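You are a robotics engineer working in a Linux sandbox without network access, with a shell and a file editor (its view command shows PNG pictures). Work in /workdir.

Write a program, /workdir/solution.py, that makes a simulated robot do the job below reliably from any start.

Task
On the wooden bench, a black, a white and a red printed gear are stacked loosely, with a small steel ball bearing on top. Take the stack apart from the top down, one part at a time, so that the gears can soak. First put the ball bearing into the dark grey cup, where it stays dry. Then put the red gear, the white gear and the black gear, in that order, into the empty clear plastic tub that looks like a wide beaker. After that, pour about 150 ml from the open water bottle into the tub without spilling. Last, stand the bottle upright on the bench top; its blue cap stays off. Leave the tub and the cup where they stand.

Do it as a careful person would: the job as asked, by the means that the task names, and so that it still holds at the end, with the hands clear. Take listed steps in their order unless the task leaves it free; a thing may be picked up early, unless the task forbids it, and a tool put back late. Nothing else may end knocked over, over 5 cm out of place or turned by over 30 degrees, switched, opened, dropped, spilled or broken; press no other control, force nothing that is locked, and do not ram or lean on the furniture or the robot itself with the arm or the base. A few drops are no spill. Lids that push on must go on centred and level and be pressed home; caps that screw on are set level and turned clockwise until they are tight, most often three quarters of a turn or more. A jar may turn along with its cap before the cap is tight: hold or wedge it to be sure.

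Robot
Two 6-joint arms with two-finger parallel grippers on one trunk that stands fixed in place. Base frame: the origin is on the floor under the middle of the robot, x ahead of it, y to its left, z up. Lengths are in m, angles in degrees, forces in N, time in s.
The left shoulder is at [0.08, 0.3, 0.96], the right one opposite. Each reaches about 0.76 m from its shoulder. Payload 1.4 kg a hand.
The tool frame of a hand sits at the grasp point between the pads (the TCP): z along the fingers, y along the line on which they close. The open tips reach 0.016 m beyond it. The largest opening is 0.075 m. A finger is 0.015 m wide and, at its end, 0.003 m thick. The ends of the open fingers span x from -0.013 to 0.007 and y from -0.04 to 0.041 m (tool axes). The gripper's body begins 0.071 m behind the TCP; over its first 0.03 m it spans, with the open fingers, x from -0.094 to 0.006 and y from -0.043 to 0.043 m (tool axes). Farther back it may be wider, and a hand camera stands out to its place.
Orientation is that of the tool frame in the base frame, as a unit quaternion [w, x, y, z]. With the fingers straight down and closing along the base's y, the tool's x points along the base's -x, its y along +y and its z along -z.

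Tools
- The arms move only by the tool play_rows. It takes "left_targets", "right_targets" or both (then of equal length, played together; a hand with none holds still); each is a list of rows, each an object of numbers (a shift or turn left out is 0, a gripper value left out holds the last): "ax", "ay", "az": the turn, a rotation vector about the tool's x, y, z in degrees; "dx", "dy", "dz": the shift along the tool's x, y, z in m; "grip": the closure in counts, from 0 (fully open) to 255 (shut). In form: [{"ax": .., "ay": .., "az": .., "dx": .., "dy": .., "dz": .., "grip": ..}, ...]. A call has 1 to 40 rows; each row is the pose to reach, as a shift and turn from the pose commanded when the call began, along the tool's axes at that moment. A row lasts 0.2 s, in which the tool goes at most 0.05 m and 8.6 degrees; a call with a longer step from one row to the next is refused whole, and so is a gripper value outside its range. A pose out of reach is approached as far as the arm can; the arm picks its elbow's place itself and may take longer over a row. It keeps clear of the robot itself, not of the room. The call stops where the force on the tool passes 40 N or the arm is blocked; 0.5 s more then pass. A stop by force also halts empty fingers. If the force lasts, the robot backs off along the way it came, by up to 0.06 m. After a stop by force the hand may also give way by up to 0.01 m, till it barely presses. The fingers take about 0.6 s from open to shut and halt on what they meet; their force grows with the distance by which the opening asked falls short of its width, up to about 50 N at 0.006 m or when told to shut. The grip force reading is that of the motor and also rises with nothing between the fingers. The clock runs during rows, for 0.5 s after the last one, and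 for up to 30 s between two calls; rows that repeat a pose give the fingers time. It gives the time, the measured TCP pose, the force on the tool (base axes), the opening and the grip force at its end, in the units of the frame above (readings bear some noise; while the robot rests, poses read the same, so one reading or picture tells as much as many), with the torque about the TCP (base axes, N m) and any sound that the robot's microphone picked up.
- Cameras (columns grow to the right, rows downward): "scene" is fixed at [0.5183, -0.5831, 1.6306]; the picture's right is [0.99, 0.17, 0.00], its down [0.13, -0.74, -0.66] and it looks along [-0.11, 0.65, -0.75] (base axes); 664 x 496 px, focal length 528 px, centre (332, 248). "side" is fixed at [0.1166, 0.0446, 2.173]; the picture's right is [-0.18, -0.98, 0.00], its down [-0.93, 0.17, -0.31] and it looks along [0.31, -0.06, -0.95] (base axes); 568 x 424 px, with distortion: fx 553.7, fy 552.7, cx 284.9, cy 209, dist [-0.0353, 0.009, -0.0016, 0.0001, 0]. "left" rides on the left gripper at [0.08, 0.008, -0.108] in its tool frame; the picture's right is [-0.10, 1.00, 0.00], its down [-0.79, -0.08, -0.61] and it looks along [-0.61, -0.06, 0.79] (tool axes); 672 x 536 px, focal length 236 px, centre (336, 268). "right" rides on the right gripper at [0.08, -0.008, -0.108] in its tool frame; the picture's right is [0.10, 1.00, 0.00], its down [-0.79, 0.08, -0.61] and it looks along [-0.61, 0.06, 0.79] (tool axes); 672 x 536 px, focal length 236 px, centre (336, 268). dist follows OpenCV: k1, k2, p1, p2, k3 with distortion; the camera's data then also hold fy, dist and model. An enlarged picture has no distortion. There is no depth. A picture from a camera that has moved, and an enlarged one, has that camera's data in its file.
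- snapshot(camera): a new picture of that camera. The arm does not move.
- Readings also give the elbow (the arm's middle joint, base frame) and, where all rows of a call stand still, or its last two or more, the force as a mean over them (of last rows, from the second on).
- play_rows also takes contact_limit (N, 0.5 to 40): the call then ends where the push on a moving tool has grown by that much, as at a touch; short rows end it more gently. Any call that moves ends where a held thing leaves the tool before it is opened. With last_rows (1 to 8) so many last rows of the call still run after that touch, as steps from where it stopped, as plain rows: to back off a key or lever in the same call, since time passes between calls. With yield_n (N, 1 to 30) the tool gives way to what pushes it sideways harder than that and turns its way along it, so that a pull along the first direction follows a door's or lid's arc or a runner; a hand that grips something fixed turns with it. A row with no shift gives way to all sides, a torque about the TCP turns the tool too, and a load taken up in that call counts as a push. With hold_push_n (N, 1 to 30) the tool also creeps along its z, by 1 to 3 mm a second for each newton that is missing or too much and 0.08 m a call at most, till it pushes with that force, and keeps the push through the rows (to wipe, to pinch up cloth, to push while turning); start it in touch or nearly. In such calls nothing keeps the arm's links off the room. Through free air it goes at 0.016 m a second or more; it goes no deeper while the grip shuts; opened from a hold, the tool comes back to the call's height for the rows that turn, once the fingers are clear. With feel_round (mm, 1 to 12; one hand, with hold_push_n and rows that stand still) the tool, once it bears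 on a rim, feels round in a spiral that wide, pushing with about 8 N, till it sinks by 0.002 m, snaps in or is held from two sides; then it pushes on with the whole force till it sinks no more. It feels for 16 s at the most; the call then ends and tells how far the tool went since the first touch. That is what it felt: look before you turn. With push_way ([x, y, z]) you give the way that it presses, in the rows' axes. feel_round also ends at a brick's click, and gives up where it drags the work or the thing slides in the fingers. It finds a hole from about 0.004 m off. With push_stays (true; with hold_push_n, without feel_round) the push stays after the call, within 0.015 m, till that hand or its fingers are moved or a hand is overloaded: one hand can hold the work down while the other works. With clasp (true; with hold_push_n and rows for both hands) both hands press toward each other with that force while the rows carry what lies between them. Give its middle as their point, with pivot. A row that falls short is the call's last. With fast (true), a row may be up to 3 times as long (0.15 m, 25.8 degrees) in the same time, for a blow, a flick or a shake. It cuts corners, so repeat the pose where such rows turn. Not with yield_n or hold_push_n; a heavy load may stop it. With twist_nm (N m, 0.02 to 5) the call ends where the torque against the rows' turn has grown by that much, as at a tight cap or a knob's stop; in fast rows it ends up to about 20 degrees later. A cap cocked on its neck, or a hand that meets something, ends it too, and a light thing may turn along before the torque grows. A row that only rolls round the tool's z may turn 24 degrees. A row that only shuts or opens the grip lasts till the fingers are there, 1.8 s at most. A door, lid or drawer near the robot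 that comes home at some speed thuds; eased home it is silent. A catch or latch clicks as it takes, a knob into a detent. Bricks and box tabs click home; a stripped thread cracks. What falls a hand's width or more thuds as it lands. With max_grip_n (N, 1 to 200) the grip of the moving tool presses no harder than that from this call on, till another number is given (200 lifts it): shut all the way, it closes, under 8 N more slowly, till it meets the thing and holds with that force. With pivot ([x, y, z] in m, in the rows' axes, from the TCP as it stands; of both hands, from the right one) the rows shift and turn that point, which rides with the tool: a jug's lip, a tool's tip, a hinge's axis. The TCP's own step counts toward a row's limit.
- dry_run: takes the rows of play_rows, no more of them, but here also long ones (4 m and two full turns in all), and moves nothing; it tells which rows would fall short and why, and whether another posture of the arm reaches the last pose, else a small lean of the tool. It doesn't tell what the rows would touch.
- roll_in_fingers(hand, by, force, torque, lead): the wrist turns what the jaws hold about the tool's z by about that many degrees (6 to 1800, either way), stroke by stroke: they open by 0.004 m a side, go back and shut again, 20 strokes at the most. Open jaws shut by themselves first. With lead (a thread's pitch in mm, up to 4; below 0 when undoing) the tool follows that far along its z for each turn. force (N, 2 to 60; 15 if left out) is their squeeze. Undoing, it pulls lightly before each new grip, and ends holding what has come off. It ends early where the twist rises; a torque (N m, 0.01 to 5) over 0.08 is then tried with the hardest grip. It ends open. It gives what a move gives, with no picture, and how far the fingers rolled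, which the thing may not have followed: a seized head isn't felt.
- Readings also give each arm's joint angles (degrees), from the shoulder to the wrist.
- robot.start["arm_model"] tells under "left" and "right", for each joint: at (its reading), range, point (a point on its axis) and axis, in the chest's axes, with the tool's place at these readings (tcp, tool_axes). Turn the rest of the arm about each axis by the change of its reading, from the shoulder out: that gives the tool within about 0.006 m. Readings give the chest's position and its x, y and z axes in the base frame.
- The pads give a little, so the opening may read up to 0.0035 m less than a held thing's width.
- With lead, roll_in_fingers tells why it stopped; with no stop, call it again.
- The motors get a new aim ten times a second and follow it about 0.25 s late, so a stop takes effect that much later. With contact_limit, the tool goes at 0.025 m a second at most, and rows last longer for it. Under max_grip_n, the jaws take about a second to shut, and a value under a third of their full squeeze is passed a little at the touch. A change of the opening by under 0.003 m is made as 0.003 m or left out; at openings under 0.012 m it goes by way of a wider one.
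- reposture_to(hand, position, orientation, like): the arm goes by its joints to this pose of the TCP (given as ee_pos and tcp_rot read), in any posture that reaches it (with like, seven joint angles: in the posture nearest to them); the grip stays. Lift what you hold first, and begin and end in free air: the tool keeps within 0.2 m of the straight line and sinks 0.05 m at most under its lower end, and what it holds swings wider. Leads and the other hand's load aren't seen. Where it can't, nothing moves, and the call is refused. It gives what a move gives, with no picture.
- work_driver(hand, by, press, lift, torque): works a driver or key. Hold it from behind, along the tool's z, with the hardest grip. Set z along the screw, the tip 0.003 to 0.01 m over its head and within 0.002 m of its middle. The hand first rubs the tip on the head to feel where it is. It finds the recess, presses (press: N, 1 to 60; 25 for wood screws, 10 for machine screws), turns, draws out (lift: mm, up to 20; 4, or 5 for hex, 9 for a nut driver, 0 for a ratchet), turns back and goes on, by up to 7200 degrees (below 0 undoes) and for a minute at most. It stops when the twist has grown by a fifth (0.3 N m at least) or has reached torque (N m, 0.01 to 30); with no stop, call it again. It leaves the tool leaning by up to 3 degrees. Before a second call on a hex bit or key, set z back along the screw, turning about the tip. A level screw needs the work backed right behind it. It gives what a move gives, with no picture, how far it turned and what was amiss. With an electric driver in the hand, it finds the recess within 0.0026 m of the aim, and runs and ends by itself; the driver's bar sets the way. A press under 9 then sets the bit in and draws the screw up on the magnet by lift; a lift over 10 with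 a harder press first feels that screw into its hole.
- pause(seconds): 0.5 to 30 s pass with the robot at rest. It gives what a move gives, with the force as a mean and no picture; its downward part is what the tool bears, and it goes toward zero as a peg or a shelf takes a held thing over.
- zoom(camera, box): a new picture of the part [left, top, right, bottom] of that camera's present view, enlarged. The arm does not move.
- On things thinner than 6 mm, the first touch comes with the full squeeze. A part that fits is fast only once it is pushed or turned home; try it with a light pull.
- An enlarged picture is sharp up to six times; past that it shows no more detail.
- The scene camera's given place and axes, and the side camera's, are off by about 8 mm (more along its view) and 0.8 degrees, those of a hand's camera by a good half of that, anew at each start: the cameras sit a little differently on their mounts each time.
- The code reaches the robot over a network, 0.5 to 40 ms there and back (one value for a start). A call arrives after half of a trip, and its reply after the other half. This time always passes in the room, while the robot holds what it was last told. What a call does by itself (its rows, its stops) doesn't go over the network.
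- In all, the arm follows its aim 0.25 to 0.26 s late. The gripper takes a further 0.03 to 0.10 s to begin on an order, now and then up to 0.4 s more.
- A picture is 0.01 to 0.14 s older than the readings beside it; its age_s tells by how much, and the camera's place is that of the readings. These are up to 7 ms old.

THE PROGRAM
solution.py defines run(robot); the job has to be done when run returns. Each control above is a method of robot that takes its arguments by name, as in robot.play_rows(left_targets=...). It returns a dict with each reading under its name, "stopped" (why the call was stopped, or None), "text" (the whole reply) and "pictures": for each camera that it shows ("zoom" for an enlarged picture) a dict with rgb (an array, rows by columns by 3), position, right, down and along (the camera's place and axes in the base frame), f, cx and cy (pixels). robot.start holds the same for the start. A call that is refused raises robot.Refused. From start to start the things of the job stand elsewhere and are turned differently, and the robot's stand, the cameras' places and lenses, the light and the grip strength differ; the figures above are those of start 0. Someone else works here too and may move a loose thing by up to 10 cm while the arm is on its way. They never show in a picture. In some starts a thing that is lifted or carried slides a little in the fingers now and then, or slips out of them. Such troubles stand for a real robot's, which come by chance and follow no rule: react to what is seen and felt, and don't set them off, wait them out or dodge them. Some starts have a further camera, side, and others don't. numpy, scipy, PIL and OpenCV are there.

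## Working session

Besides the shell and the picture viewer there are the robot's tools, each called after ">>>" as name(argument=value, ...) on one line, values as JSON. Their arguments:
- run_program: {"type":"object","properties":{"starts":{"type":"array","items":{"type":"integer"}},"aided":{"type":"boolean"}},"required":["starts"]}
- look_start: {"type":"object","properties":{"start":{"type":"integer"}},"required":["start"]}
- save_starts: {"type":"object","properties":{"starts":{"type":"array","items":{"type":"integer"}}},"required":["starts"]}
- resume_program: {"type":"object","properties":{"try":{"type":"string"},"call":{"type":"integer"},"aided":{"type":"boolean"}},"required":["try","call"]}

Start 0 reads:
clock: 0.0
left_ee_pos: [0.3981, 0.3029, 0.8852]
left_tcp_rot: [0.003, 0.0, 1.0, 0.003]
left_ft_force: [-1.0, -0.1, -0.3]
left_ft_torque: [-0.01, 0.01, 0.01]
left_gripper_width: 0.075
left_grasp_force: 0.2
left_joint angles: [-0.2, 26.7, 0.0, 93.2, 59.8, 90.4, -0.3]
left_elbow: [0.1991, 0.3009, 1.1959]
right_ee_pos: [0.3064, -0.3027, 0.8845]
right_tcp_rot: [0.002, 0.0, 1.0, -0.004]
right_ft_force: [-1.0, -0.4, 0.1]
right_ft_torque: [0.01, 0.01, 0.02]
right_gripper_width: 0.075
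right_grasp_force: 0.0
right_joint angles: [-0.3, 7.9, 0.0, 118.4, 53.5, 90.4, -0.3]
right_elbow: [0.1161, -0.3, 1.2211]
chest position: [0.0, -0.0, 0.9599]
chest axes: [[1.0, 0.0, 0.0], [0.0, 1.0, 0.0], [0.0, 0.0, 1.0]]
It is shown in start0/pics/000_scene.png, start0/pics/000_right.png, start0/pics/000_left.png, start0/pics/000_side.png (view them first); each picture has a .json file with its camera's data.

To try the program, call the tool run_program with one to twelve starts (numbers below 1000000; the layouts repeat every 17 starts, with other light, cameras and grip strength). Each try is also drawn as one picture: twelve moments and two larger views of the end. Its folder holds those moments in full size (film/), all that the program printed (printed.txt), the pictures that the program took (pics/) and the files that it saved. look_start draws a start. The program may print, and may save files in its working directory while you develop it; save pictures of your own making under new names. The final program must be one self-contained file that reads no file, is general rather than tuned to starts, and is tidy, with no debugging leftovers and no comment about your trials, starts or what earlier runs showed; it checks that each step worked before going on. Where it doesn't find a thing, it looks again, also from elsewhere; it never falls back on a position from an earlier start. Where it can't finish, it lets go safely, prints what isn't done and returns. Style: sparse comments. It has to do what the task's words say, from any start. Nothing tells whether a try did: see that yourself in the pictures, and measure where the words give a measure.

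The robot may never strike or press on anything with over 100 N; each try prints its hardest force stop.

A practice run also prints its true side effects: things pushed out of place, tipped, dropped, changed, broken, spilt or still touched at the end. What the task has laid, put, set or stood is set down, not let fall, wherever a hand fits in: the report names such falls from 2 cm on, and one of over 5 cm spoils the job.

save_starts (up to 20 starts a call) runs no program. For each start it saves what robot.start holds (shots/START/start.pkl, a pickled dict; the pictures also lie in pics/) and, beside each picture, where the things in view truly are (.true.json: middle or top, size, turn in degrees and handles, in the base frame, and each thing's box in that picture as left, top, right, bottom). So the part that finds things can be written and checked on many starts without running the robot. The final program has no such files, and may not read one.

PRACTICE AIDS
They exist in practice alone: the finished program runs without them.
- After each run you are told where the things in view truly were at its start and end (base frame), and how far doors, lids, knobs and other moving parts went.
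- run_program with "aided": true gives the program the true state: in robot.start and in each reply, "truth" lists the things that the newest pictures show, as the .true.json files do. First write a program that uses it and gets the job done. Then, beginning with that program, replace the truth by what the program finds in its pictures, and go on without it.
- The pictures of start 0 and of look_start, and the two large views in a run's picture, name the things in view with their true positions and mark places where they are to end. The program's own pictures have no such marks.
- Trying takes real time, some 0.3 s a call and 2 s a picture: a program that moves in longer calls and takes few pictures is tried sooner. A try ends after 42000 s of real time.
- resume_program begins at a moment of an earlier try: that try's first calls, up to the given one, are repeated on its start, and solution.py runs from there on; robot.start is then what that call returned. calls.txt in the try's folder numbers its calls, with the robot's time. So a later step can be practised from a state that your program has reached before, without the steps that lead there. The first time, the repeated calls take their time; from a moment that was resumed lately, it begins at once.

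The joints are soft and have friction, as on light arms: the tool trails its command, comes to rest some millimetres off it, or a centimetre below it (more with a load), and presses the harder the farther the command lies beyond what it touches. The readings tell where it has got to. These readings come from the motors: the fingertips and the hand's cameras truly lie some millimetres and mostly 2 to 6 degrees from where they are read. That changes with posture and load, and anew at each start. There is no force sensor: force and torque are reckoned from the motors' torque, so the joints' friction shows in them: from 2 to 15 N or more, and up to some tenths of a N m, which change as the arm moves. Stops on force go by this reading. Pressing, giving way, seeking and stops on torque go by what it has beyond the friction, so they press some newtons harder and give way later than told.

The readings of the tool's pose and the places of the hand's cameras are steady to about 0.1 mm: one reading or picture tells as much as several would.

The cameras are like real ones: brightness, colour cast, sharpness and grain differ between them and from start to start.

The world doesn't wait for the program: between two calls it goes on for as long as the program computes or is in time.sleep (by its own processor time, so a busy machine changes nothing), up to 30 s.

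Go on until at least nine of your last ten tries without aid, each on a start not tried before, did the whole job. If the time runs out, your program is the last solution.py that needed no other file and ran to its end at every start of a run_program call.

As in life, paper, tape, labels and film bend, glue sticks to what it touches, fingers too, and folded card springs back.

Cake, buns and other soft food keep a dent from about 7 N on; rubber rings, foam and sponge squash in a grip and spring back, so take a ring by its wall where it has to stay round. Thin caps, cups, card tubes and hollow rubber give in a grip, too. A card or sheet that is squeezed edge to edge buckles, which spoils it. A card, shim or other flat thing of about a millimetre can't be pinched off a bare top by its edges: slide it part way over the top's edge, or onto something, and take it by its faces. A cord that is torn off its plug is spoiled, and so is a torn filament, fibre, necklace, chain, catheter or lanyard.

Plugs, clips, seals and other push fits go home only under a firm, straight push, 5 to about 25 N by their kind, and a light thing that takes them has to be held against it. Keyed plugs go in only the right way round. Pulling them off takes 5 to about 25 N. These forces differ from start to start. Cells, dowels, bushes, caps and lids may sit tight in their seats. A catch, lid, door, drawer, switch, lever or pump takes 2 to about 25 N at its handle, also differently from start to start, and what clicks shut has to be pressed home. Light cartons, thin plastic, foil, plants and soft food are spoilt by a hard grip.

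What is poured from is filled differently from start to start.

```bash
cd /workdir; ls -laR . | head -50; for f in start0/pics/*.json; do echo $f; cat $f; echo; done; nproc; free -g; python3 -c "import sys, cv2, scipy, numpy; print(sys.version, cv2.__version__, scipy.__version__, numpy.__version__)"
```

```text
.:
total 16
drwxr-xr-x  4 agent agent 4096 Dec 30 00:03 .
drwxr-xr-x 22 root  root  4096 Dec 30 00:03 ..
drwxr-xr-x  2 agent agent 4096 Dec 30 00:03 pics
drwxr-xr-x  3 agent agent 4096 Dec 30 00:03 start0

./pics:
total 8
drwxr-xr-x 2 agent agent 4096 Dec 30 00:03 .
drwxr-xr-x 4 agent agent 4096 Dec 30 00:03 ..

./start0:
total 12
drwxr-xr-x 3 agent agent 4096 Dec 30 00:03 .
drwxr-xr-x 4 agent agent 4096 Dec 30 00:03 ..
drwxr-xr-x 2 agent agent 4096 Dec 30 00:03 pics

./start0/pics:
total 1880
drwxr-xr-x 2 agent agent   4096 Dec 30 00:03 .
drwxr-xr-x 3 agent agent   4096 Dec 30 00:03 ..
-rw-r--r-- 1 agent agent    196 Jan  1  1970 000_left.json
-rw-r--r-- 1 agent agent 456016 Jan  1  1970 000_left.png
-rw-r--r-- 1 agent agent    199 Jan  1  1970 000_right.json
-rw-r--r-- 1 agent agent 476750 Jan  1  1970 000_right.png
-rw-r--r-- 1 agent agent    197 Jan  1  1970 000_scene.json
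-rw-r--r-- 1 agent agent 555420 Jan  1  1970 000_scene.png
-rw-r--r-- 1 agent agent    274 Jan  1  1970 000_side.json
-rw-r--r-- 1 agent agent 402596 Jan  1  1970 000_side.png
start0/pics/000_left.json
{"position": [0.3179, 0.31, 0.9926], "right": [0.0977, 0.9952, 0.0068], "down": [0.7839, -0.0812, 0.6156], "along": [0.6132, -0.0547, -0.788], "f": 235.9, "cx": 336.0, "cy": 268.0, "age_s": 0.115}
start0/pics/000_right.json
{"position": [0.2282, -0.3111, 0.992], "right": [-0.0981, 0.9951, -0.0084], "down": [0.7848, 0.0825, 0.6142], "along": [0.6119, 0.0537, -0.7891], "f": 235.9, "cx": 336.0, "cy": 268.0, "age_s": 0.119}
start0/pics/000_scene.json
{"position": [0.5183, -0.5831, 1.6306], "right": [0.9858, 0.1678, 0.0], "down": [0.1257, -0.7384, -0.6625], "along": [-0.1112, 0.6531, -0.749], "f": 527.9, "cx": 332.0, "cy": 248.0, "age_s": 0.116}
start0/pics/000_side.json
{"position": [0.1166, 0.0446, 2.173], "right": [-0.182, -0.9833, 0.0], "down": [-0.9347, 0.173, -0.3106], "along": [0.3054, -0.0565, -0.9505], "f": 553.7, "cx": 284.9, "cy": 209.0, "fy": 552.7, "dist": [-0.0353, 0.009, -0.0016, 0.0001, 0], "model": "radial", "age_s": 0.125}
2
               total        used        free      shared  buff/cache   available
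Mem:               3           0           3           0           0           3
Swap:              0           0           0
3.13.15 (main, Aug  5 2026, 12:25:43) [GCC 15.3.0] 4.12.0 1.16.1 2.3.5
```

View /workdir/start0/pics/000_scene.png

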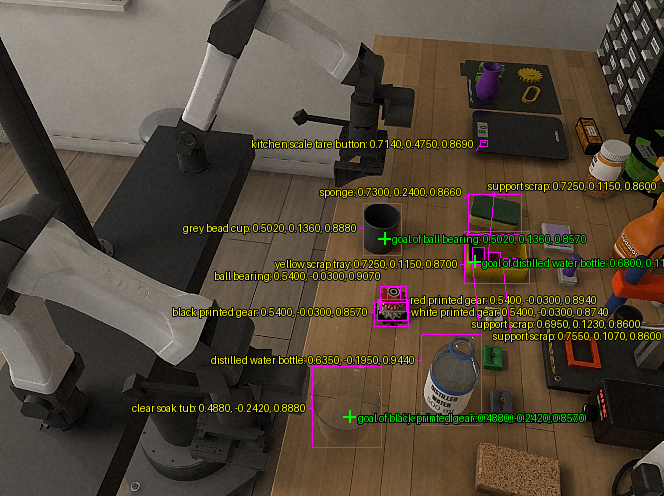

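View /workdir/start0/pics/000_right.png

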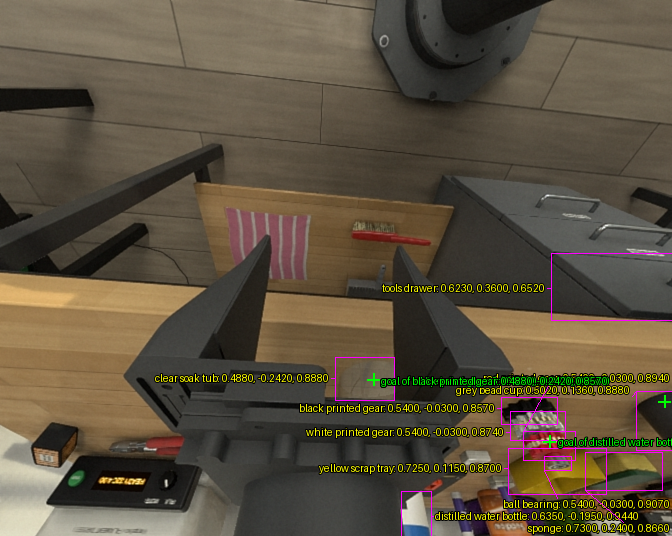

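View /workdir/start0/pics/000_left.png

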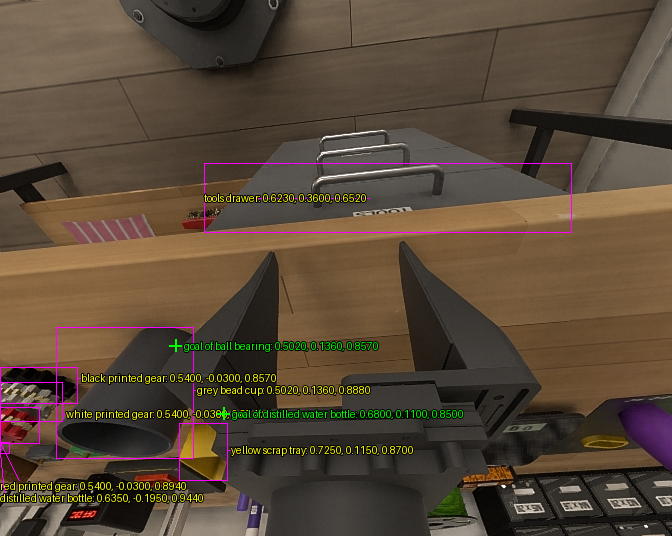

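View /workdir/start0/pics/000_side.png

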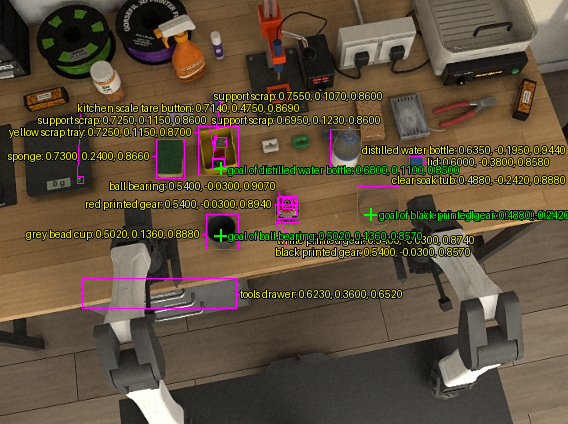

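>>> save_starts(starts=[0,1,2,3,4,5,6,7,8,9,10,11,12,13,14,15,16,17,18,19])

```text
shots/0: start.pkl, pics/000_scene.true.json, pics/000_right.true.json, pics/000_left.true.json, pics/000_side.true.json
shots/1: start.pkl, pics/000_scene.true.json, pics/000_right.true.json, pics/000_left.true.json, pics/000_side.true.json
shots/2: start.pkl, pics/000_scene.true.json, pics/000_right.true.json, pics/000_left.true.json, pics/000_side.true.json
shots/3: start.pkl, pics/000_scene.true.json, pics/000_right.true.json, pics/000_left.true.json, pics/000_side.true.json
shots/4: start.pkl, pics/000_scene.true.json, pics/000_right.true.json, pics/000_left.true.json, pics/000_side.true.json
shots/5: start.pkl, pics/000_scene.true.json, pics/000_right.true.json, pics/000_left.true.json, pics/000_side.true.json
shots/6: start.pkl, pics/000_scene.true.json, pics/000_right.true.json, pics/000_left.true.json, pics/000_side.true.json
shots/7: start.pkl, pics/000_scene.true.json, pics/000_right.true.json, pics/000_left.true.json, pics/000_side.true.json
shots/8: start.pkl, pics/000_scene.true.json, pics/000_right.true.json, pics/000_left.true.json, pics/000_side.true.json
shots/9: start.pkl, pics/000_scene.true.json, pics/000_right.true.json, pics/000_left.true.json, pics/000_side.true.json
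shots/10: start.pkl, pics/000_scene.true.json, pics/000_right.true.json, pics/000_left.true.json, pics/000_side.true.json
shots/11: start.pkl, pics/000_scene.true.json, pics/000_right.true.json, pics/000_left.true.json, pics/000_side.true.json
shots/12: start.pkl, pics/000_scene.true.json, pics/000_right.true.json, pics/000_left.true.json, pics/000_side.true.json
shots/13: start.pkl, pics/000_scene.true.json, pics/000_right.true.json, pics/000_left.true.json, pics/000_side.true.json
shots/14: start.pkl, pics/000_scene.true.json, pics/000_right.true.json, pics/000_left.true.json, pics/000_side.true.json
shots/15: start.pkl, pics/000_scene.true.json, pics/000_right.true.json, pics/000_left.true.json, pics/000_side.true.json
shots/16: start.pkl, pics/000_scene.true.json, pics/000_right.true.json, pics/000_left.true.json, pics/000_side.true.json
shots/17: start.pkl, pics/000_scene.true.json, pics/000_right.true.json, pics/000_left.true.json, pics/000_side.true.json
shots/18: start.pkl, pics/000_scene.true.json, pics/000_right.true.json, pics/000_left.true.json, pics/000_side.true.json
shots/19: start.pkl, pics/000_scene.true.json, pics/000_right.true.json, pics/000_left.true.json, pics/000_side.true.json
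```

```bash
cd /workdir; ls -R shots/0; cat shots/0/pics/000_scene.true.json; echo; python3 -c "
import pickle
s=pickle.load(open('shots/0/start.pkl','rb'))
for k,v in s.items():
    if k=='pictures':
        for c,p in v.items():
            print(c,{a:(b if a!='rgb' else b.shape) for a,b in p.items()})
    else: print(k,':',v)
"
```

```text
shots/0:
pics
start.pkl

shots/0/pics:
000_left.json
000_left.png
000_left.true.json
000_right.json
000_right.png
000_right.true.json
000_scene.json
000_scene.png
000_scene.true.json
000_side.json
000_side.png
000_side.true.json
{"time_s": 0.0, "things": [{"name": "ball bearing", "centre": [0.54, -0.03, 0.907], "size": [0.022, 0.022, 0.007], "yaw": -90.0, "tilt": 0, "foot_top_z": [0.904, 0.911], "box": [387, 287, 400, 299]}, {"name": "grey bead cup", "centre": [0.502, 0.136, 0.888], "size": [0.072, 0.07, 0.075], "yaw": -101.0, "tilt": 0, "foot_top_z": [0.85, 0.925], "box": [363, 203, 401, 255]}, {"name": "red printed gear", "centre": [0.54, -0.03, 0.894], "size": [0.044, 0.044, 0.02], "yaw": -90.0, "tilt": 0, "foot_top_z": [0.884, 0.904], "box": [380, 286, 406, 311]}, {"name": "clear soak tub", "centre": [0.488, -0.242, 0.888], "size": [0.1, 0.098, 0.075], "yaw": 26.0, "tilt": 0, "foot_top_z": [0.85, 0.925], "box": [312, 366, 381, 447]}, {"name": "white printed gear", "centre": [0.54, -0.03, 0.874], "size": [0.052, 0.052, 0.02], "yaw": -90.0, "tilt": 0, "foot_top_z": [0.864, 0.884], "box": [377, 299, 407, 320]}, {"name": "black printed gear", "centre": [0.54, -0.03, 0.857], "size": [0.06, 0.06, 0.014], "yaw": -90.0, "tilt": 0, "foot_top_z": [0.85, 0.864], "box": [374, 302, 408, 326]}, {"name": "distilled water bottle", "centre": [0.635, -0.195, 0.944], "size": [0.066, 0.066, 0.188], "yaw": -22.0, "tilt": 0, "foot_top_z": [0.85, 1.038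], "box": [421, 334, 481, 425]}, {"name": "finishing bench top", "top": [0.68, 0.11, 0.85], "size": [1.76, 0.52], "yaw": -90.0}, {"name": "lid", "centre": [0.6, -0.38, 0.858], "size": [0.034, 0.034, 0.016], "yaw": -90.0, "tilt": 0, "foot_top_z": [0.85, 0.866]}, {"name": "tools drawer", "centre": [0.623, 0.36, 0.652], "handles": [[0.407, 0.36, 0.682]], "moves": "slides", "axis": [-1.0, 0.0, 0.0], "now": 0.0, "shut_open": [0.0, 0.38]}, {"name": "sponge", "centre": [0.73, 0.24, 0.866], "corners": [[0.779, 0.262, 0.853], [0.691, 0.277, 0.853], [0.681, 0.218, 0.867], [0.769, 0.203, 0.879]], "top_z": 0.882, "box": [468, 194, 521, 234]}, {"name": "support scrap", "centre": [0.695, 0.123, 0.86], "size": [0.028, 0.018, 0.013], "yaw": -97.0, "tilt": 0, "foot_top_z": [0.854, 0.867], "box": [472, 247, 484, 264]}, {"name": "kitchen scale tare button", "centre": [0.714, 0.475, 0.869], "handles": [[0.714, 0.475, 0.871]], "moves": "slides", "axis": [0.0, 0.0, -1.0], "now": -0.0, "shut_open": [0.0, 0.002], "box": [480, 140, 487, 146]}, {"name": "yellow scrap tray", "centre": [0.725, 0.115, 0.87], "size": [0.11, 0.085, 0.04], "yaw": 0.0, "tilt": 0, "foot_top_z": [0.85, 0.89], "box": [464, 231, 529, 283]}, {"name": "support scrap", "centre": [0.725, 0.115, 0.86], "size": [0.028, 0.018, 0.013], "yaw": -88.0, "tilt": 0, "foot_top_z": [0.854, 0.867], "box": [488, 252, 500, 266]}, {"name": "support scrap", "centre": [0.755, 0.107, 0.86], "size": [0.028, 0.018, 0.013], "yaw": -79.0, "tilt": 0, "foot_top_z": [0.854, 0.867], "box": [503, 258, 517, 269]}]}
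stopped : None
text : clock: 0.0
left_ee_pos: [0.3981, 0.3029, 0.8852]
left_tcp_rot: [0.003, 0.0, 1.0, 0.003]
left_ft_force: [-1.0, -0.1, -0.3]
left_ft_torque: [-0.01, 0.01, 0.01]
left_gripper_width: 0.075
left_grasp_force: 0.2
left_joint angles: [-0.2, 26.7, 0.0, 93.2, 59.8, 90.4, -0.3]
left_elbow: [0.1991, 0.3009, 1.1959]
right_ee_pos: [0.3064, -0.3027, 0.8845]
right_tcp_rot: [0.002, 0.0, 1.0, -0.004]
right_ft_force: [-1.0, -0.4, 0.1]
right_ft_torque: [0.01, 0.01, 0.02]
right_gripper_width: 0.075
right_grasp_force: 0.0
right_joint angles: [-0.3, 7.9, 0.0, 118.4, 53.5, 90.4, -0.3]
right_elbow: [0.1161, -0.3, 1.2211]
chest position: [0.0, -0.0, 0.9599]
chest axes: [[1.0, 0.0, 0.0], [0.0, 1.0, 0.0], [0.0, 0.0, 1.0]]
clock : 0.0
left_ee_pos : [0.3981, 0.3029, 0.8852]
left_tcp_rot : [0.003, 0.0, 1.0, 0.003]
left_ft_force : [-1.0, -0.1, -0.3]
left_ft_torque : [-0.01, 0.01, 0.01]
left_gripper_width : 0.075
left_grasp_force : 0.2
left_joint angles : [-0.2, 26.7, 0.0, 93.2, 59.8, 90.4, -0.3]
left_elbow : [0.1991, 0.3009, 1.1959]
right_ee_pos : [0.3064, -0.3027, 0.8845]
right_tcp_rot : [0.002, 0.0, 1.0, -0.004]
right_ft_force : [-1.0, -0.4, 0.1]
right_ft_torque : [0.01, 0.01, 0.02]
right_gripper_width : 0.075
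right_grasp_force : 0.0
right_joint angles : [-0.3, 7.9, 0.0, 118.4, 53.5, 90.4, -0.3]
right_elbow : [0.1161, -0.3, 1.2211]
chest position : [0.0, -0.0, 0.9599]
chest axes : [[1.0, 0.0, 0.0], [0.0, 1.0, 0.0], [0.0, 0.0, 1.0]]
scene {'position': array([ 0.5183, -0.5831,  1.6306]), 'right': array([0.9858, 0.1678, 0.    ]), 'down': array([ 0.1257, -0.7384, -0.6625]), 'along': array([-0.1112,  0.6531, -0.749 ]), 'f': 527.9, 'cx': 332.0, 'cy': 248.0, 'age_s': 0.116, 'rgb': (496, 664, 3)}
right {'position': array([ 0.2282, -0.3111,  0.992 ]), 'right': array([-0.0981,  0.9951, -0.0084]), 'down': array([0.7848, 0.0825, 0.6142]), 'along': array([ 0.6119,  0.0537, -0.7891]), 'f': 235.9, 'cx': 336.0, 'cy': 268.0, 'age_s': 0.119, 'rgb': (536, 672, 3)}
left {'position': array([0.3179, 0.31  , 0.9926]), 'right': array([0.0977, 0.9952, 0.0068]), 'down': array([ 0.7839, -0.0812,  0.6156]), 'along': array([ 0.6132, -0.0547, -0.788 ]), 'f': 235.9, 'cx': 336.0, 'cy': 268.0, 'age_s': 0.115, 'rgb': (536, 672, 3)}
side {'position': array([0.1166, 0.0446, 2.173 ]), 'right': array([-0.182 , -0.9833,  0.    ]), 'down': array([-0.9347,  0.173 , -0.3106]), 'along': array([ 0.3054, -0.0565, -0.9505]), 'f': 553.7, 'cx': 284.9, 'cy': 209.0, 'fy': 552.7, 'dist': array([-0.0353,  0.009 , -0.0016,  0.0001,  0.    ]), 'model': 'radial', 'age_s': 0.125, 'rgb': (424, 568, 3)}
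arm_model : {'left': {'at': [-0.24, 26.68, 0.0, 93.22, 59.8, 90.41, -0.26], 'range': [[-148.0, 173.0], [-88.0, 118.0], [0.0, 0.0], [2.0, 175.0], [-88.0, 88.0], [2.0, 178.0], [-118.0, 118.0]], 'point': [[0.06, 0.3, -0.0409], [0.08, 0.3001, 0.0], [0.08, 0.3001, 0.0], [0.1985, 0.3006, 0.2359], [0.4408, 0.3016, 0.1658], [0.4807, 0.3018, 0.092], [0.4414, 0.3019, 0.0565]], 'axis': [[0.0, 0.0, -1.0], [-0.0043, 1.0, 0.0], [0.0, 0.0, 0.0], [-0.0043, 1.0, 0.0], [-0.0043, 1.0, 0.0], [1.0, 0.0043, 0.0053], [-0.0053, -0.0071, 1.0]], 'slides': [False, False, False, False, False, False, False], 'tcp': [0.3981, 0.3028, -0.0747], 'tool_axes': [[-1.0, 0.0003, -0.0053], [0.0003, 1.0, 0.0071], [0.0053, 0.0071, -1.0]]}, 'right': {'at': [-0.27, 7.93, 0.0, 118.36, 53.49, 90.42, -0.31], 'range': [[-148.0, 173.0], [-88.0, 118.0], [0.0, 0.0], [2.0, 175.0], [-88.0, 88.0], [2.0, 178.0], [-118.0, 118.0]], 'point': [[0.06, -0.3, -0.0409], [0.08, -0.3001, 0.0], [0.08, -0.3001, 0.0], [0.1164, -0.3002, 0.2615], [0.3494, -0.3013, 0.1649], [0.3892, -0.3015, 0.091], [0.3498, -0.3016, 0.0556]], 'axis': [[0.0, 0.0, 1.0], [0.0047, 1.0, 0.0], [0.0, 0.0, 0.0], [0.0047, 1.0, 0.0], [0.0047, 1.0, 0.0], [-1.0, 0.0047, -0.004], [0.0039, -0.0074, -1.0]], 'slides': [False, False, False, False, False, False, False], 'tcp': [0.3064, -0.3026, -0.0756], 'tool_axes': [[-1.0, -0.0008, -0.0039], [-0.0007, 1.0, -0.0074], [0.0039, -0.0074, -1.0]]}}
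```

```bash
cd /workdir; mkdir -p dev; cat > dev/summ.py <<'E'
import pickle,json,glob,sys
import numpy as np
for i in range(20):
    s=pickle.load(open(f'shots/{i}/start.pkl','rb'))
    T={}
    for f in glob.glob(f'shots/{i}/pics/*.true.json'):
        for t in json.load(open(f))['things']: T[t['name']]=t
    print('==',i,list(s['pictures']), 'L',s['left_ee_pos'],'R',s['right_ee_pos'],'chest',s['chest position'], s['pictures']['scene']['position'], s['pictures']['scene']['f'], s['pictures']['scene']['rgb'].shape)
    for n in ['ball bearing','red printed gear','white printed gear','black printed gear','grey bead cup','clear soak tub','distilled water bottle','lid','finishing bench top']:
        t=T.get(n)
        if t: print('   ',n[:14].ljust(14),t.get('centre',t.get('top')),t['size'],t['yaw'])
        else: print('   ',n,'MISSING')
E
python3 dev/summ.py
```

```text
== 0 ['scene', 'right', 'left', 'side'] L [0.3981, 0.3029, 0.8852] R [0.3064, -0.3027, 0.8845] chest [0.0, -0.0, 0.9599] [ 0.5183 -0.5831  1.6306] 527.9 (496, 664, 3)
    ball bearing   [0.54, -0.03, 0.907] [0.022, 0.022, 0.007] -90.0
    red printed ge [0.54, -0.03, 0.894] [0.044, 0.044, 0.02] -90.0
    white printed  [0.54, -0.03, 0.874] [0.052, 0.052, 0.02] -90.0
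    black printed  [0.54, -0.03, 0.857] [0.06, 0.06, 0.014] -90.0
    grey bead cup  [0.502, 0.136, 0.888] [0.072, 0.07, 0.075] -101.0
    clear soak tub [0.488, -0.242, 0.888] [0.1, 0.098, 0.075] 26.0
    distilled wate [0.635, -0.195, 0.944] [0.066, 0.066, 0.188] -22.0
    lid            [0.6, -0.38, 0.858] [0.034, 0.034, 0.016] -90.0
    finishing benc [0.68, 0.11, 0.85] [1.76, 0.52] -90.0
== 1 ['scene', 'right', 'left', 'side'] L [0.3989, 0.2998, 0.8847] R [0.3944, -0.3024, 0.8846] chest [0.0001, 0.0002, 0.9599] [ 0.8277 -0.5674  1.4457] 592.9 (496, 664, 3)
    ball bearing   [0.54, 0.07, 0.907] [0.022, 0.022, 0.007] -90.0
    red printed ge [0.54, 0.07, 0.894] [0.044, 0.044, 0.02] -90.0
    white printed  [0.54, 0.07, 0.874] [0.052, 0.052, 0.02] -90.0
    black printed  [0.54, 0.07, 0.857] [0.06, 0.06, 0.014] -90.0
    grey bead cup  [0.506, 0.191, 0.888] [0.072, 0.07, 0.075] 105.0
    clear soak tub [0.442, -0.042, 0.888] [0.1, 0.098, 0.075] -91.0
    distilled wate [0.504, -0.189, 0.944] [0.066, 0.066, 0.188] 80.0
    lid            [0.6, -0.28, 0.858] [0.034, 0.034, 0.016] -90.0
    finishing benc [0.68, 0.21, 0.85] [1.76, 0.52] -90.0
== 2 ['scene', 'right', 'left', 'side'] L [0.3972, 0.301, 0.8857] R [0.3971, -0.2974, 0.8844] chest [0.0001, 0.0002, 0.96] [ 0.6718 -0.5813  1.5407] 565.8 (496, 664, 3)
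    ball bearing   [0.54, 0.02, 0.907] [0.022, 0.022, 0.007] -90.0
    red printed ge [0.54, 0.02, 0.894] [0.044, 0.044, 0.02] -90.0
    white printed  [0.54, 0.02, 0.874] [0.052, 0.052, 0.02] -90.0
    black printed  [0.54, 0.02, 0.857] [0.06, 0.06, 0.014] -90.0
    grey bead cup  [0.513, 0.23, 0.888] [0.072, 0.07, 0.075] -148.0
    clear soak tub [0.478, -0.169, 0.888] [0.1, 0.098, 0.075] -103.0
    distilled wate [0.588, -0.179, 0.944] [0.066, 0.066, 0.188] 171.0
    lid MISSING
    finishing benc [0.68, 0.16, 0.85] [1.76, 0.52] -90.0
== 3 ['scene', 'right', 'left', 'side'] L [0.3973, 0.298, 0.8854] R [0.3979, -0.3015, 0.884] chest [-0.0001, 0.0, 0.9599] [0.5873 0.5399 1.6139] 636.9 (496, 664, 3)
    ball bearing   [0.54, 0.07, 0.907] [0.022, 0.022, 0.007] -90.0
    red printed ge [0.54, 0.07, 0.894] [0.044, 0.044, 0.02] -90.0
    white printed  [0.54, 0.07, 0.874] [0.052, 0.052, 0.02] -90.0
    black printed  [0.54, 0.07, 0.857] [0.06, 0.06, 0.014] -90.0
    grey bead cup  [0.58, 0.168, 0.888] [0.072, 0.07, 0.075] 17.0
    clear soak tub [0.472, -0.036, 0.888] [0.1, 0.098, 0.075] 179.0
    distilled wate [0.534, -0.18, 0.944] [0.066, 0.066, 0.188] -135.0
    lid            [0.6, -0.28, 0.858] [0.034, 0.034, 0.016] -90.0
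    finishing benc [0.68, 0.21, 0.85] [1.76, 0.52] -90.0
== 4 ['scene', 'right', 'left', 'side'] L [0.3972, 0.3004, 0.8854] R [0.3979, -0.2977, 0.8843] chest [0.0002, 0.0, 0.9598] [ 0.2636 -0.4276  1.6882] 490.8 (496, 664, 3)
    ball bearing   [0.59, 0.02, 0.907] [0.022, 0.022, 0.007] -90.0
    red printed ge [0.59, 0.02, 0.894] [0.044, 0.044, 0.02] -90.0
    white printed  [0.59, 0.02, 0.874] [0.052, 0.052, 0.02] -90.0
    black printed  [0.59, 0.02, 0.857] [0.06, 0.06, 0.014] -90.0
    grey bead cup  [0.555, 0.173, 0.888] [0.072, 0.07, 0.075] 23.0
    clear soak tub [0.566, -0.102, 0.888] [0.1, 0.098, 0.075] -158.0
    distilled wate [0.575, -0.241, 0.944] [0.066, 0.066, 0.188] -128.0
    lid            [0.65, -0.33, 0.858] [0.034, 0.034, 0.016] -90.0
    finishing benc [0.73, 0.16, 0.85] [1.76, 0.52] -90.0
== 5 ['scene', 'right', 'left', 'side'] L [0.3936, 0.3026, 0.8906] R [0.3984, -0.3021, 0.8845] chest [-0.0, -0.0001, 0.9602] [0.8682 0.2149 1.6504] 550.9 (496, 664, 3)
    ball bearing   [0.49, -0.03, 0.907] [0.022, 0.022, 0.007] -90.0
    red printed ge [0.49, -0.03, 0.894] [0.044, 0.044, 0.02] -90.0
    white printed  [0.49, -0.03, 0.874] [0.052, 0.052, 0.02] -90.0
    black printed  [0.49, -0.03, 0.857] [0.06, 0.06, 0.014] -90.0
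    grey bead cup  [0.46, 0.067, 0.888] [0.072, 0.07, 0.075] -38.0
    clear soak tub [0.413, -0.16, 0.888] [0.1, 0.098, 0.075] -159.0
    distilled wate [0.57, -0.224, 0.944] [0.066, 0.066, 0.188] 12.0
    lid            [0.55, -0.38, 0.858] [0.034, 0.034, 0.016] -90.0
    finishing benc [0.63, 0.11, 0.85] [1.76, 0.52] -90.0
== 6 ['scene', 'right', 'left', 'side'] L [0.3057, 0.3025, 0.8843] R [0.3974, -0.3008, 0.8841] chest [0.0, 0.0001, 0.9601] [0.91   0.8782 1.6882] 681.4 (496, 664, 3)
    ball bearing   [0.54, 0.07, 0.907] [0.022, 0.022, 0.007] -90.0
    red printed ge [0.54, 0.07, 0.894] [0.044, 0.044, 0.02] -90.0
    white printed  [0.54, 0.07, 0.874] [0.052, 0.052, 0.02] -90.0
    black printed  [0.54, 0.07, 0.857] [0.06, 0.06, 0.014] -90.0
    grey bead cup  [0.475, 0.27, 0.888] [0.072, 0.07, 0.075] -101.0
    clear soak tub [0.52, -0.068, 0.888] [0.1, 0.098, 0.075] -7.0
    distilled wate [0.655, -0.074, 0.944] [0.066, 0.066, 0.188] -163.0
    lid            [0.6, -0.28, 0.858] [0.034, 0.034, 0.016] -90.0
    finishing benc [0.68, 0.21, 0.85] [1.76, 0.52] -90.0
== 7 ['scene', 'right', 'left', 'side'] L [0.3974, 0.3005, 0.8853] R [0.3984, -0.3028, 0.8846] chest [-0.0, -0.0001, 0.96] [0.8321 0.2659 1.7007] 489.3 (496, 664, 3)
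    ball bearing   [0.54, 0.07, 0.907] [0.022, 0.022, 0.007] -90.0
    red printed ge [0.54, 0.07, 0.894] [0.044, 0.044, 0.02] -90.0
    white printed  [0.54, 0.07, 0.874] [0.052, 0.052, 0.02] -90.0
    black printed  [0.54, 0.07, 0.857] [0.06, 0.06, 0.014] -90.0
    grey bead cup  [0.531, 0.166, 0.888] [0.072, 0.07, 0.075] 168.0
    clear soak tub [0.484, -0.174, 0.888] [0.1, 0.098, 0.075] 68.0
    distilled wate [0.634, -0.096, 0.944] [0.066, 0.066, 0.188] 115.0
    lid            [0.6, -0.28, 0.858] [0.034, 0.034, 0.016] -90.0
    finishing benc [0.68, 0.21, 0.85] [1.76, 0.52] -90.0
== 8 ['scene', 'right', 'left', 'side'] L [0.396, 0.3033, 0.8863] R [0.3072, -0.3019, 0.8845] chest [-0.0002, 0.0001, 0.96] [0.9233 0.3196 1.6388] 607.9 (496, 664, 3)
    ball bearing   [0.54, -0.03, 0.907] [0.022, 0.022, 0.007] -90.0
    red printed ge [0.54, -0.03, 0.894] [0.044, 0.044, 0.02] -90.0
    white printed  [0.54, -0.03, 0.874] [0.052, 0.052, 0.02] -90.0
    black printed  [0.54, -0.03, 0.857] [0.06, 0.06, 0.014] -90.0
    grey bead cup  [0.595, 0.106, 0.888] [0.072, 0.07, 0.075] 78.0
    clear soak tub [0.509, -0.17, 0.888] [0.1, 0.098, 0.075] 165.0
    distilled wate [0.498, -0.311, 0.944] [0.066, 0.066, 0.188] -46.0
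    lid            [0.6, -0.38, 0.858] [0.034, 0.034, 0.016] -90.0
    finishing benc [0.68, 0.11, 0.85] [1.76, 0.52] -90.0
== 9 ['scene', 'right', 'left', 'side'] L [0.3064, 0.302, 0.8846] R [0.4974, -0.3011, 0.8746] chest [0.0002, -0.0001, 0.9599] [0.6902 0.444  1.6592] 588.3 (496, 664, 3)
    ball bearing   [0.49, 0.02, 0.907] [0.022, 0.022, 0.007] -90.0
    red printed ge [0.49, 0.02, 0.894] [0.044, 0.044, 0.02] -90.0
    white printed  [0.49, 0.02, 0.874] [0.052, 0.052, 0.02] -90.0
    black printed  [0.49, 0.02, 0.857] [0.06, 0.06, 0.014] -90.0
    grey bead cup  [0.42, 0.231, 0.888] [0.072, 0.07, 0.075] -157.0
    clear soak tub [0.526, -0.099, 0.888] [0.1, 0.098, 0.075] 5.0
    distilled wate [0.452, -0.261, 0.944] [0.066, 0.066, 0.188] -19.0
    lid            [0.55, -0.33, 0.858] [0.034, 0.034, 0.016] -90.0
    finishing benc [0.63, 0.16, 0.85] [1.76, 0.52] -90.0
== 10 ['scene', 'right', 'left', 'side'] L [0.3063, 0.2999, 0.885] R [0.3063, -0.3006, 0.8846] chest [0.0001, -0.0001, 0.96] [0.4163 1.01   1.6235] 681.4 (496, 664, 3)
    ball bearing   [0.54, 0.02, 0.907] [0.022, 0.022, 0.007] -90.0
    red printed ge [0.54, 0.02, 0.894] [0.044, 0.044, 0.02] -90.0
    white printed  [0.54, 0.02, 0.874] [0.052, 0.052, 0.02] -90.0
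    black printed  [0.54, 0.02, 0.857] [0.06, 0.06, 0.014] -90.0
    grey bead cup  [0.461, 0.251, 0.888] [0.072, 0.07, 0.075] 148.0
    clear soak tub [0.557, -0.101, 0.888] [0.1, 0.098, 0.075] 45.0
    distilled wate [0.49, -0.294, 0.944] [0.066, 0.066, 0.188] -76.0
    lid            [0.6, -0.33, 0.858] [0.034, 0.034, 0.016] -90.0
    finishing benc [0.68, 0.16, 0.85] [1.76, 0.52] -90.0
== 11 ['scene', 'right', 'left', 'side'] L [0.3913, 0.2975, 0.887] R [0.3064, -0.3, 0.8847] chest [-0.0, 0.0001, 0.9599] [0.3893 0.4784 1.6891] 657.6 (496, 664, 3)
    ball bearing   [0.49, 0.02, 0.907] [0.022, 0.022, 0.007] -90.0
    red printed ge [0.49, 0.02, 0.894] [0.044, 0.044, 0.02] -90.0
    white printed  [0.49, 0.02, 0.874] [0.052, 0.052, 0.02] -90.0
    black printed  [0.49, 0.02, 0.857] [0.06, 0.06, 0.014] -90.0
    grey bead cup  [0.443, 0.147, 0.888] [0.072, 0.07, 0.075] 87.0
    clear soak tub [0.437, -0.21, 0.888] [0.1, 0.098, 0.075] 78.0
    distilled wate [0.521, -0.091, 0.944] [0.066, 0.066, 0.188] -5.0
    lid            [0.55, -0.33, 0.858] [0.034, 0.034, 0.016] -90.0
    finishing benc [0.63, 0.16, 0.85] [1.76, 0.52] -90.0
== 12 ['scene', 'right', 'left', 'side'] L [0.3983, 0.299, 0.8858] R [0.3063, -0.3021, 0.8846] chest [0.0, -0.0001, 0.96] [0.4134 0.5051 1.6854] 662.1 (496, 664, 3)
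    ball bearing   [0.59, 0.07, 0.907] [0.022, 0.022, 0.007] -90.0
    red printed ge [0.59, 0.07, 0.894] [0.044, 0.044, 0.02] -90.0
    white printed  [0.59, 0.07, 0.874] [0.052, 0.052, 0.02] -90.0
    black printed  [0.59, 0.07, 0.857] [0.06, 0.06, 0.014] -90.0
    grey bead cup  [0.507, 0.167, 0.888] [0.072, 0.07, 0.075] 96.0
    clear soak tub [0.499, -0.088, 0.888] [0.1, 0.098, 0.075] 96.0
    distilled wate [0.553, -0.288, 0.944] [0.066, 0.066, 0.188] 23.0
    lid            [0.65, -0.28, 0.858] [0.034, 0.034, 0.016] -90.0
    finishing benc [0.73, 0.21, 0.85] [1.76, 0.52] -90.0
== 13 ['scene', 'right', 'left', 'side'] L [0.3988, 0.2998, 0.8857] R [0.3975, -0.3009, 0.8847] chest [-0.0001, -0.0001, 0.9599] [1.0493 0.737  1.7344] 681.4 (496, 664, 3)
    ball bearing   [0.59, 0.02, 0.907] [0.022, 0.022, 0.007] -90.0
    red printed ge [0.59, 0.02, 0.894] [0.044, 0.044, 0.02] -90.0
    white printed  [0.59, 0.02, 0.874] [0.052, 0.052, 0.02] -90.0
    black printed  [0.59, 0.02, 0.857] [0.06, 0.06, 0.014] -90.0
    grey bead cup  [0.631, 0.141, 0.888] [0.072, 0.07, 0.075] -103.0
    clear soak tub [0.499, -0.09, 0.888] [0.1, 0.098, 0.075] 7.0
    distilled wate [0.664, -0.187, 0.944] [0.066, 0.066, 0.188] 133.0
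    lid            [0.65, -0.33, 0.858] [0.034, 0.034, 0.016] -90.0
    finishing benc [0.73, 0.16, 0.85] [1.76, 0.52] -90.0
== 14 ['scene', 'right', 'left', 'side'] L [0.3972, 0.3012, 0.8859] R [0.398, -0.3004, 0.8847] chest [0.0, 0.0, 0.96] [0.9696 0.4532 1.5103] 634.1 (496, 664, 3)
    ball bearing   [0.59, 0.02, 0.907] [0.022, 0.022, 0.007] -90.0
    red printed ge [0.59, 0.02, 0.894] [0.044, 0.044, 0.02] -90.0
    white printed  [0.59, 0.02, 0.874] [0.052, 0.052, 0.02] -90.0
    black printed  [0.59, 0.02, 0.857] [0.06, 0.06, 0.014] -90.0
    grey bead cup  [0.506, 0.149, 0.888] [0.072, 0.07, 0.075] -52.0
    clear soak tub [0.629, -0.094, 0.888] [0.1, 0.098, 0.075] -122.0
    distilled wate [0.591, -0.259, 0.944] [0.066, 0.066, 0.188] -107.0
    lid            [0.65, -0.33, 0.858] [0.034, 0.034, 0.016] -90.0
    finishing benc [0.73, 0.16, 0.85] [1.76, 0.52] -90.0
== 15 ['scene', 'right', 'left', 'side'] L [0.3983, 0.2994, 0.8859] R [0.3078, -0.3005, 0.8847] chest [-0.0001, -0.0, 0.96] [0.5226 0.4383 1.7232] 601.2 (496, 664, 3)
    ball bearing   [0.54, 0.02, 0.907] [0.022, 0.022, 0.007] -90.0
    red printed ge [0.54, 0.02, 0.894] [0.044, 0.044, 0.02] -90.0
    white printed  [0.54, 0.02, 0.874] [0.052, 0.052, 0.02] -90.0
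    black printed  [0.54, 0.02, 0.857] [0.06, 0.06, 0.014] -90.0
    grey bead cup  [0.582, 0.138, 0.888] [0.072, 0.07, 0.075] 76.0
    clear soak tub [0.575, -0.181, 0.888] [0.1, 0.098, 0.075] 169.0
    distilled wate [0.508, -0.308, 0.944] [0.066, 0.066, 0.188] 20.0
    lid            [0.6, -0.33, 0.858] [0.034, 0.034, 0.016] -90.0
    finishing benc [0.68, 0.16, 0.85] [1.76, 0.52] -90.0
== 16 ['scene', 'right', 'left', 'side'] L [0.3971, 0.2986, 0.8857] R [0.3979, -0.3008, 0.8849] chest [0.0001, 0.0001, 0.96] [ 0.5793 -0.584   1.5977] 601.4 (496, 664, 3)
    ball bearing   [0.59, 0.02, 0.907] [0.022, 0.022, 0.007] -90.0
    red printed ge [0.59, 0.02, 0.894] [0.044, 0.044, 0.02] -90.0
    white printed  [0.59, 0.02, 0.874] [0.052, 0.052, 0.02] -90.0
    black printed  [0.59, 0.02, 0.857] [0.06, 0.06, 0.014] -90.0
    grey bead cup  [0.572, 0.107, 0.888] [0.072, 0.07, 0.075] -173.0
    clear soak tub [0.518, -0.144, 0.888] [0.1, 0.098, 0.075] 104.0
    distilled wate [0.66, -0.24, 0.944] [0.066, 0.066, 0.188] 102.0
    lid            [0.65, -0.33, 0.858] [0.034, 0.034, 0.016] -90.0
    finishing benc [0.73, 0.16, 0.85] [1.76, 0.52] -90.0
== 17 ['scene', 'right', 'left', 'side'] L [0.3982, 0.3013, 0.8854] R [0.3065, -0.3005, 0.8844] chest [-0.0002, 0.0001, 0.96] [0.6951 0.4498 1.6931] 610.4 (496, 664, 3)
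    ball bearing   [0.54, -0.03, 0.907] [0.022, 0.022, 0.007] -90.0
    red printed ge [0.54, -0.03, 0.894] [0.044, 0.044, 0.02] -90.0
    white printed  [0.54, -0.03, 0.874] [0.052, 0.052, 0.02] -90.0
    black printed  [0.54, -0.03, 0.857] [0.06, 0.06, 0.014] -90.0
    grey bead cup  [0.502, 0.136, 0.888] [0.072, 0.07, 0.075] -101.0
    clear soak tub [0.488, -0.242, 0.888] [0.1, 0.098, 0.075] 26.0
    distilled wate [0.635, -0.195, 0.944] [0.066, 0.066, 0.188] -22.0
    lid            [0.6, -0.38, 0.858] [0.034, 0.034, 0.016] -90.0
    finishing benc [0.68, 0.11, 0.85] [1.76, 0.52] -90.0
== 18 ['scene', 'right', 'left', 'side'] L [0.3985, 0.2997, 0.8848] R [0.3941, -0.2998, 0.8843] chest [-0.0001, -0.0, 0.9601] [ 0.5671 -0.5573  1.6005] 637.7 (496, 664, 3)
    ball bearing   [0.54, 0.07, 0.907] [0.022, 0.022, 0.007] -90.0
    red printed ge [0.54, 0.07, 0.894] [0.044, 0.044, 0.02] -90.0
    white printed  [0.54, 0.07, 0.874] [0.052, 0.052, 0.02] -90.0
    black printed  [0.54, 0.07, 0.857] [0.06, 0.06, 0.014] -90.0
    grey bead cup  [0.506, 0.191, 0.888] [0.072, 0.07, 0.075] 105.0
    clear soak tub [0.442, -0.042, 0.888] [0.1, 0.098, 0.075] -91.0
    distilled wate [0.504, -0.189, 0.944] [0.066, 0.066, 0.188] 80.0
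    lid            [0.6, -0.28, 0.858] [0.034, 0.034, 0.016] -90.0
    finishing benc [0.68, 0.21, 0.85] [1.76, 0.52] -90.0
== 19 ['scene', 'right', 'left', 'side'] L [0.3971, 0.301, 0.8854] R [0.3968, -0.3025, 0.8843] chest [-0.0001, 0.0001, 0.9601] [ 0.3234 -0.4796  1.6733] 622.0 (496, 664, 3)
    ball bearing   [0.54, 0.02, 0.907] [0.022, 0.022, 0.007] -90.0
    red printed ge [0.54, 0.02, 0.894] [0.044, 0.044, 0.02] -90.0
    white printed  [0.54, 0.02, 0.874] [0.052, 0.052, 0.02] -90.0
    black printed  [0.54, 0.02, 0.857] [0.06, 0.06, 0.014] -90.0
    grey bead cup  [0.513, 0.23, 0.888] [0.072, 0.07, 0.075] -148.0
    clear soak tub [0.478, -0.169, 0.888] [0.1, 0.098, 0.075] -103.0
    distilled wate [0.588, -0.179, 0.944] [0.066, 0.066, 0.188] 171.0
    lid            [0.6, -0.33, 0.858] [0.034, 0.034, 0.016] -90.0
    finishing benc [0.68, 0.16, 0.85] [1.76, 0.52] -90.0
```

```bash
cd /workdir; cat > dev/mont.py <<'E'
import pickle,sys,cv2,numpy as np
def mont(ims,cols):
    h=max(i.shape[0] for i in ims); w=max(i.shape[1] for i in ims)
    rows=(len(ims)+cols-1)//cols
    M=np.zeros((rows*h,cols*w,3),np.uint8)
    for k,i in enumerate(ims):
        M[k//cols*h:k//cols*h+i.shape[0],k%cols*w:k%cols*w+i.shape[1]]=i
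    return M
if __name__=='__main__':
    for g in range(3):
        ims=[]
        for i in range(g*6,g*6+6):
            s=pickle.load(open(f'shots/{i}/start.pkl','rb'))
            im=s['pictures']['scene']['rgb'][...,::-1].copy()
            cv2.putText(im,str(i),(5,25),0,1,(0,255,255),2)
            ims.append(im)
        cv2.imwrite(f'dev/m{g}.png',mont(ims,3))
E
python3 dev/mont.py
```

```text
(no output)
```

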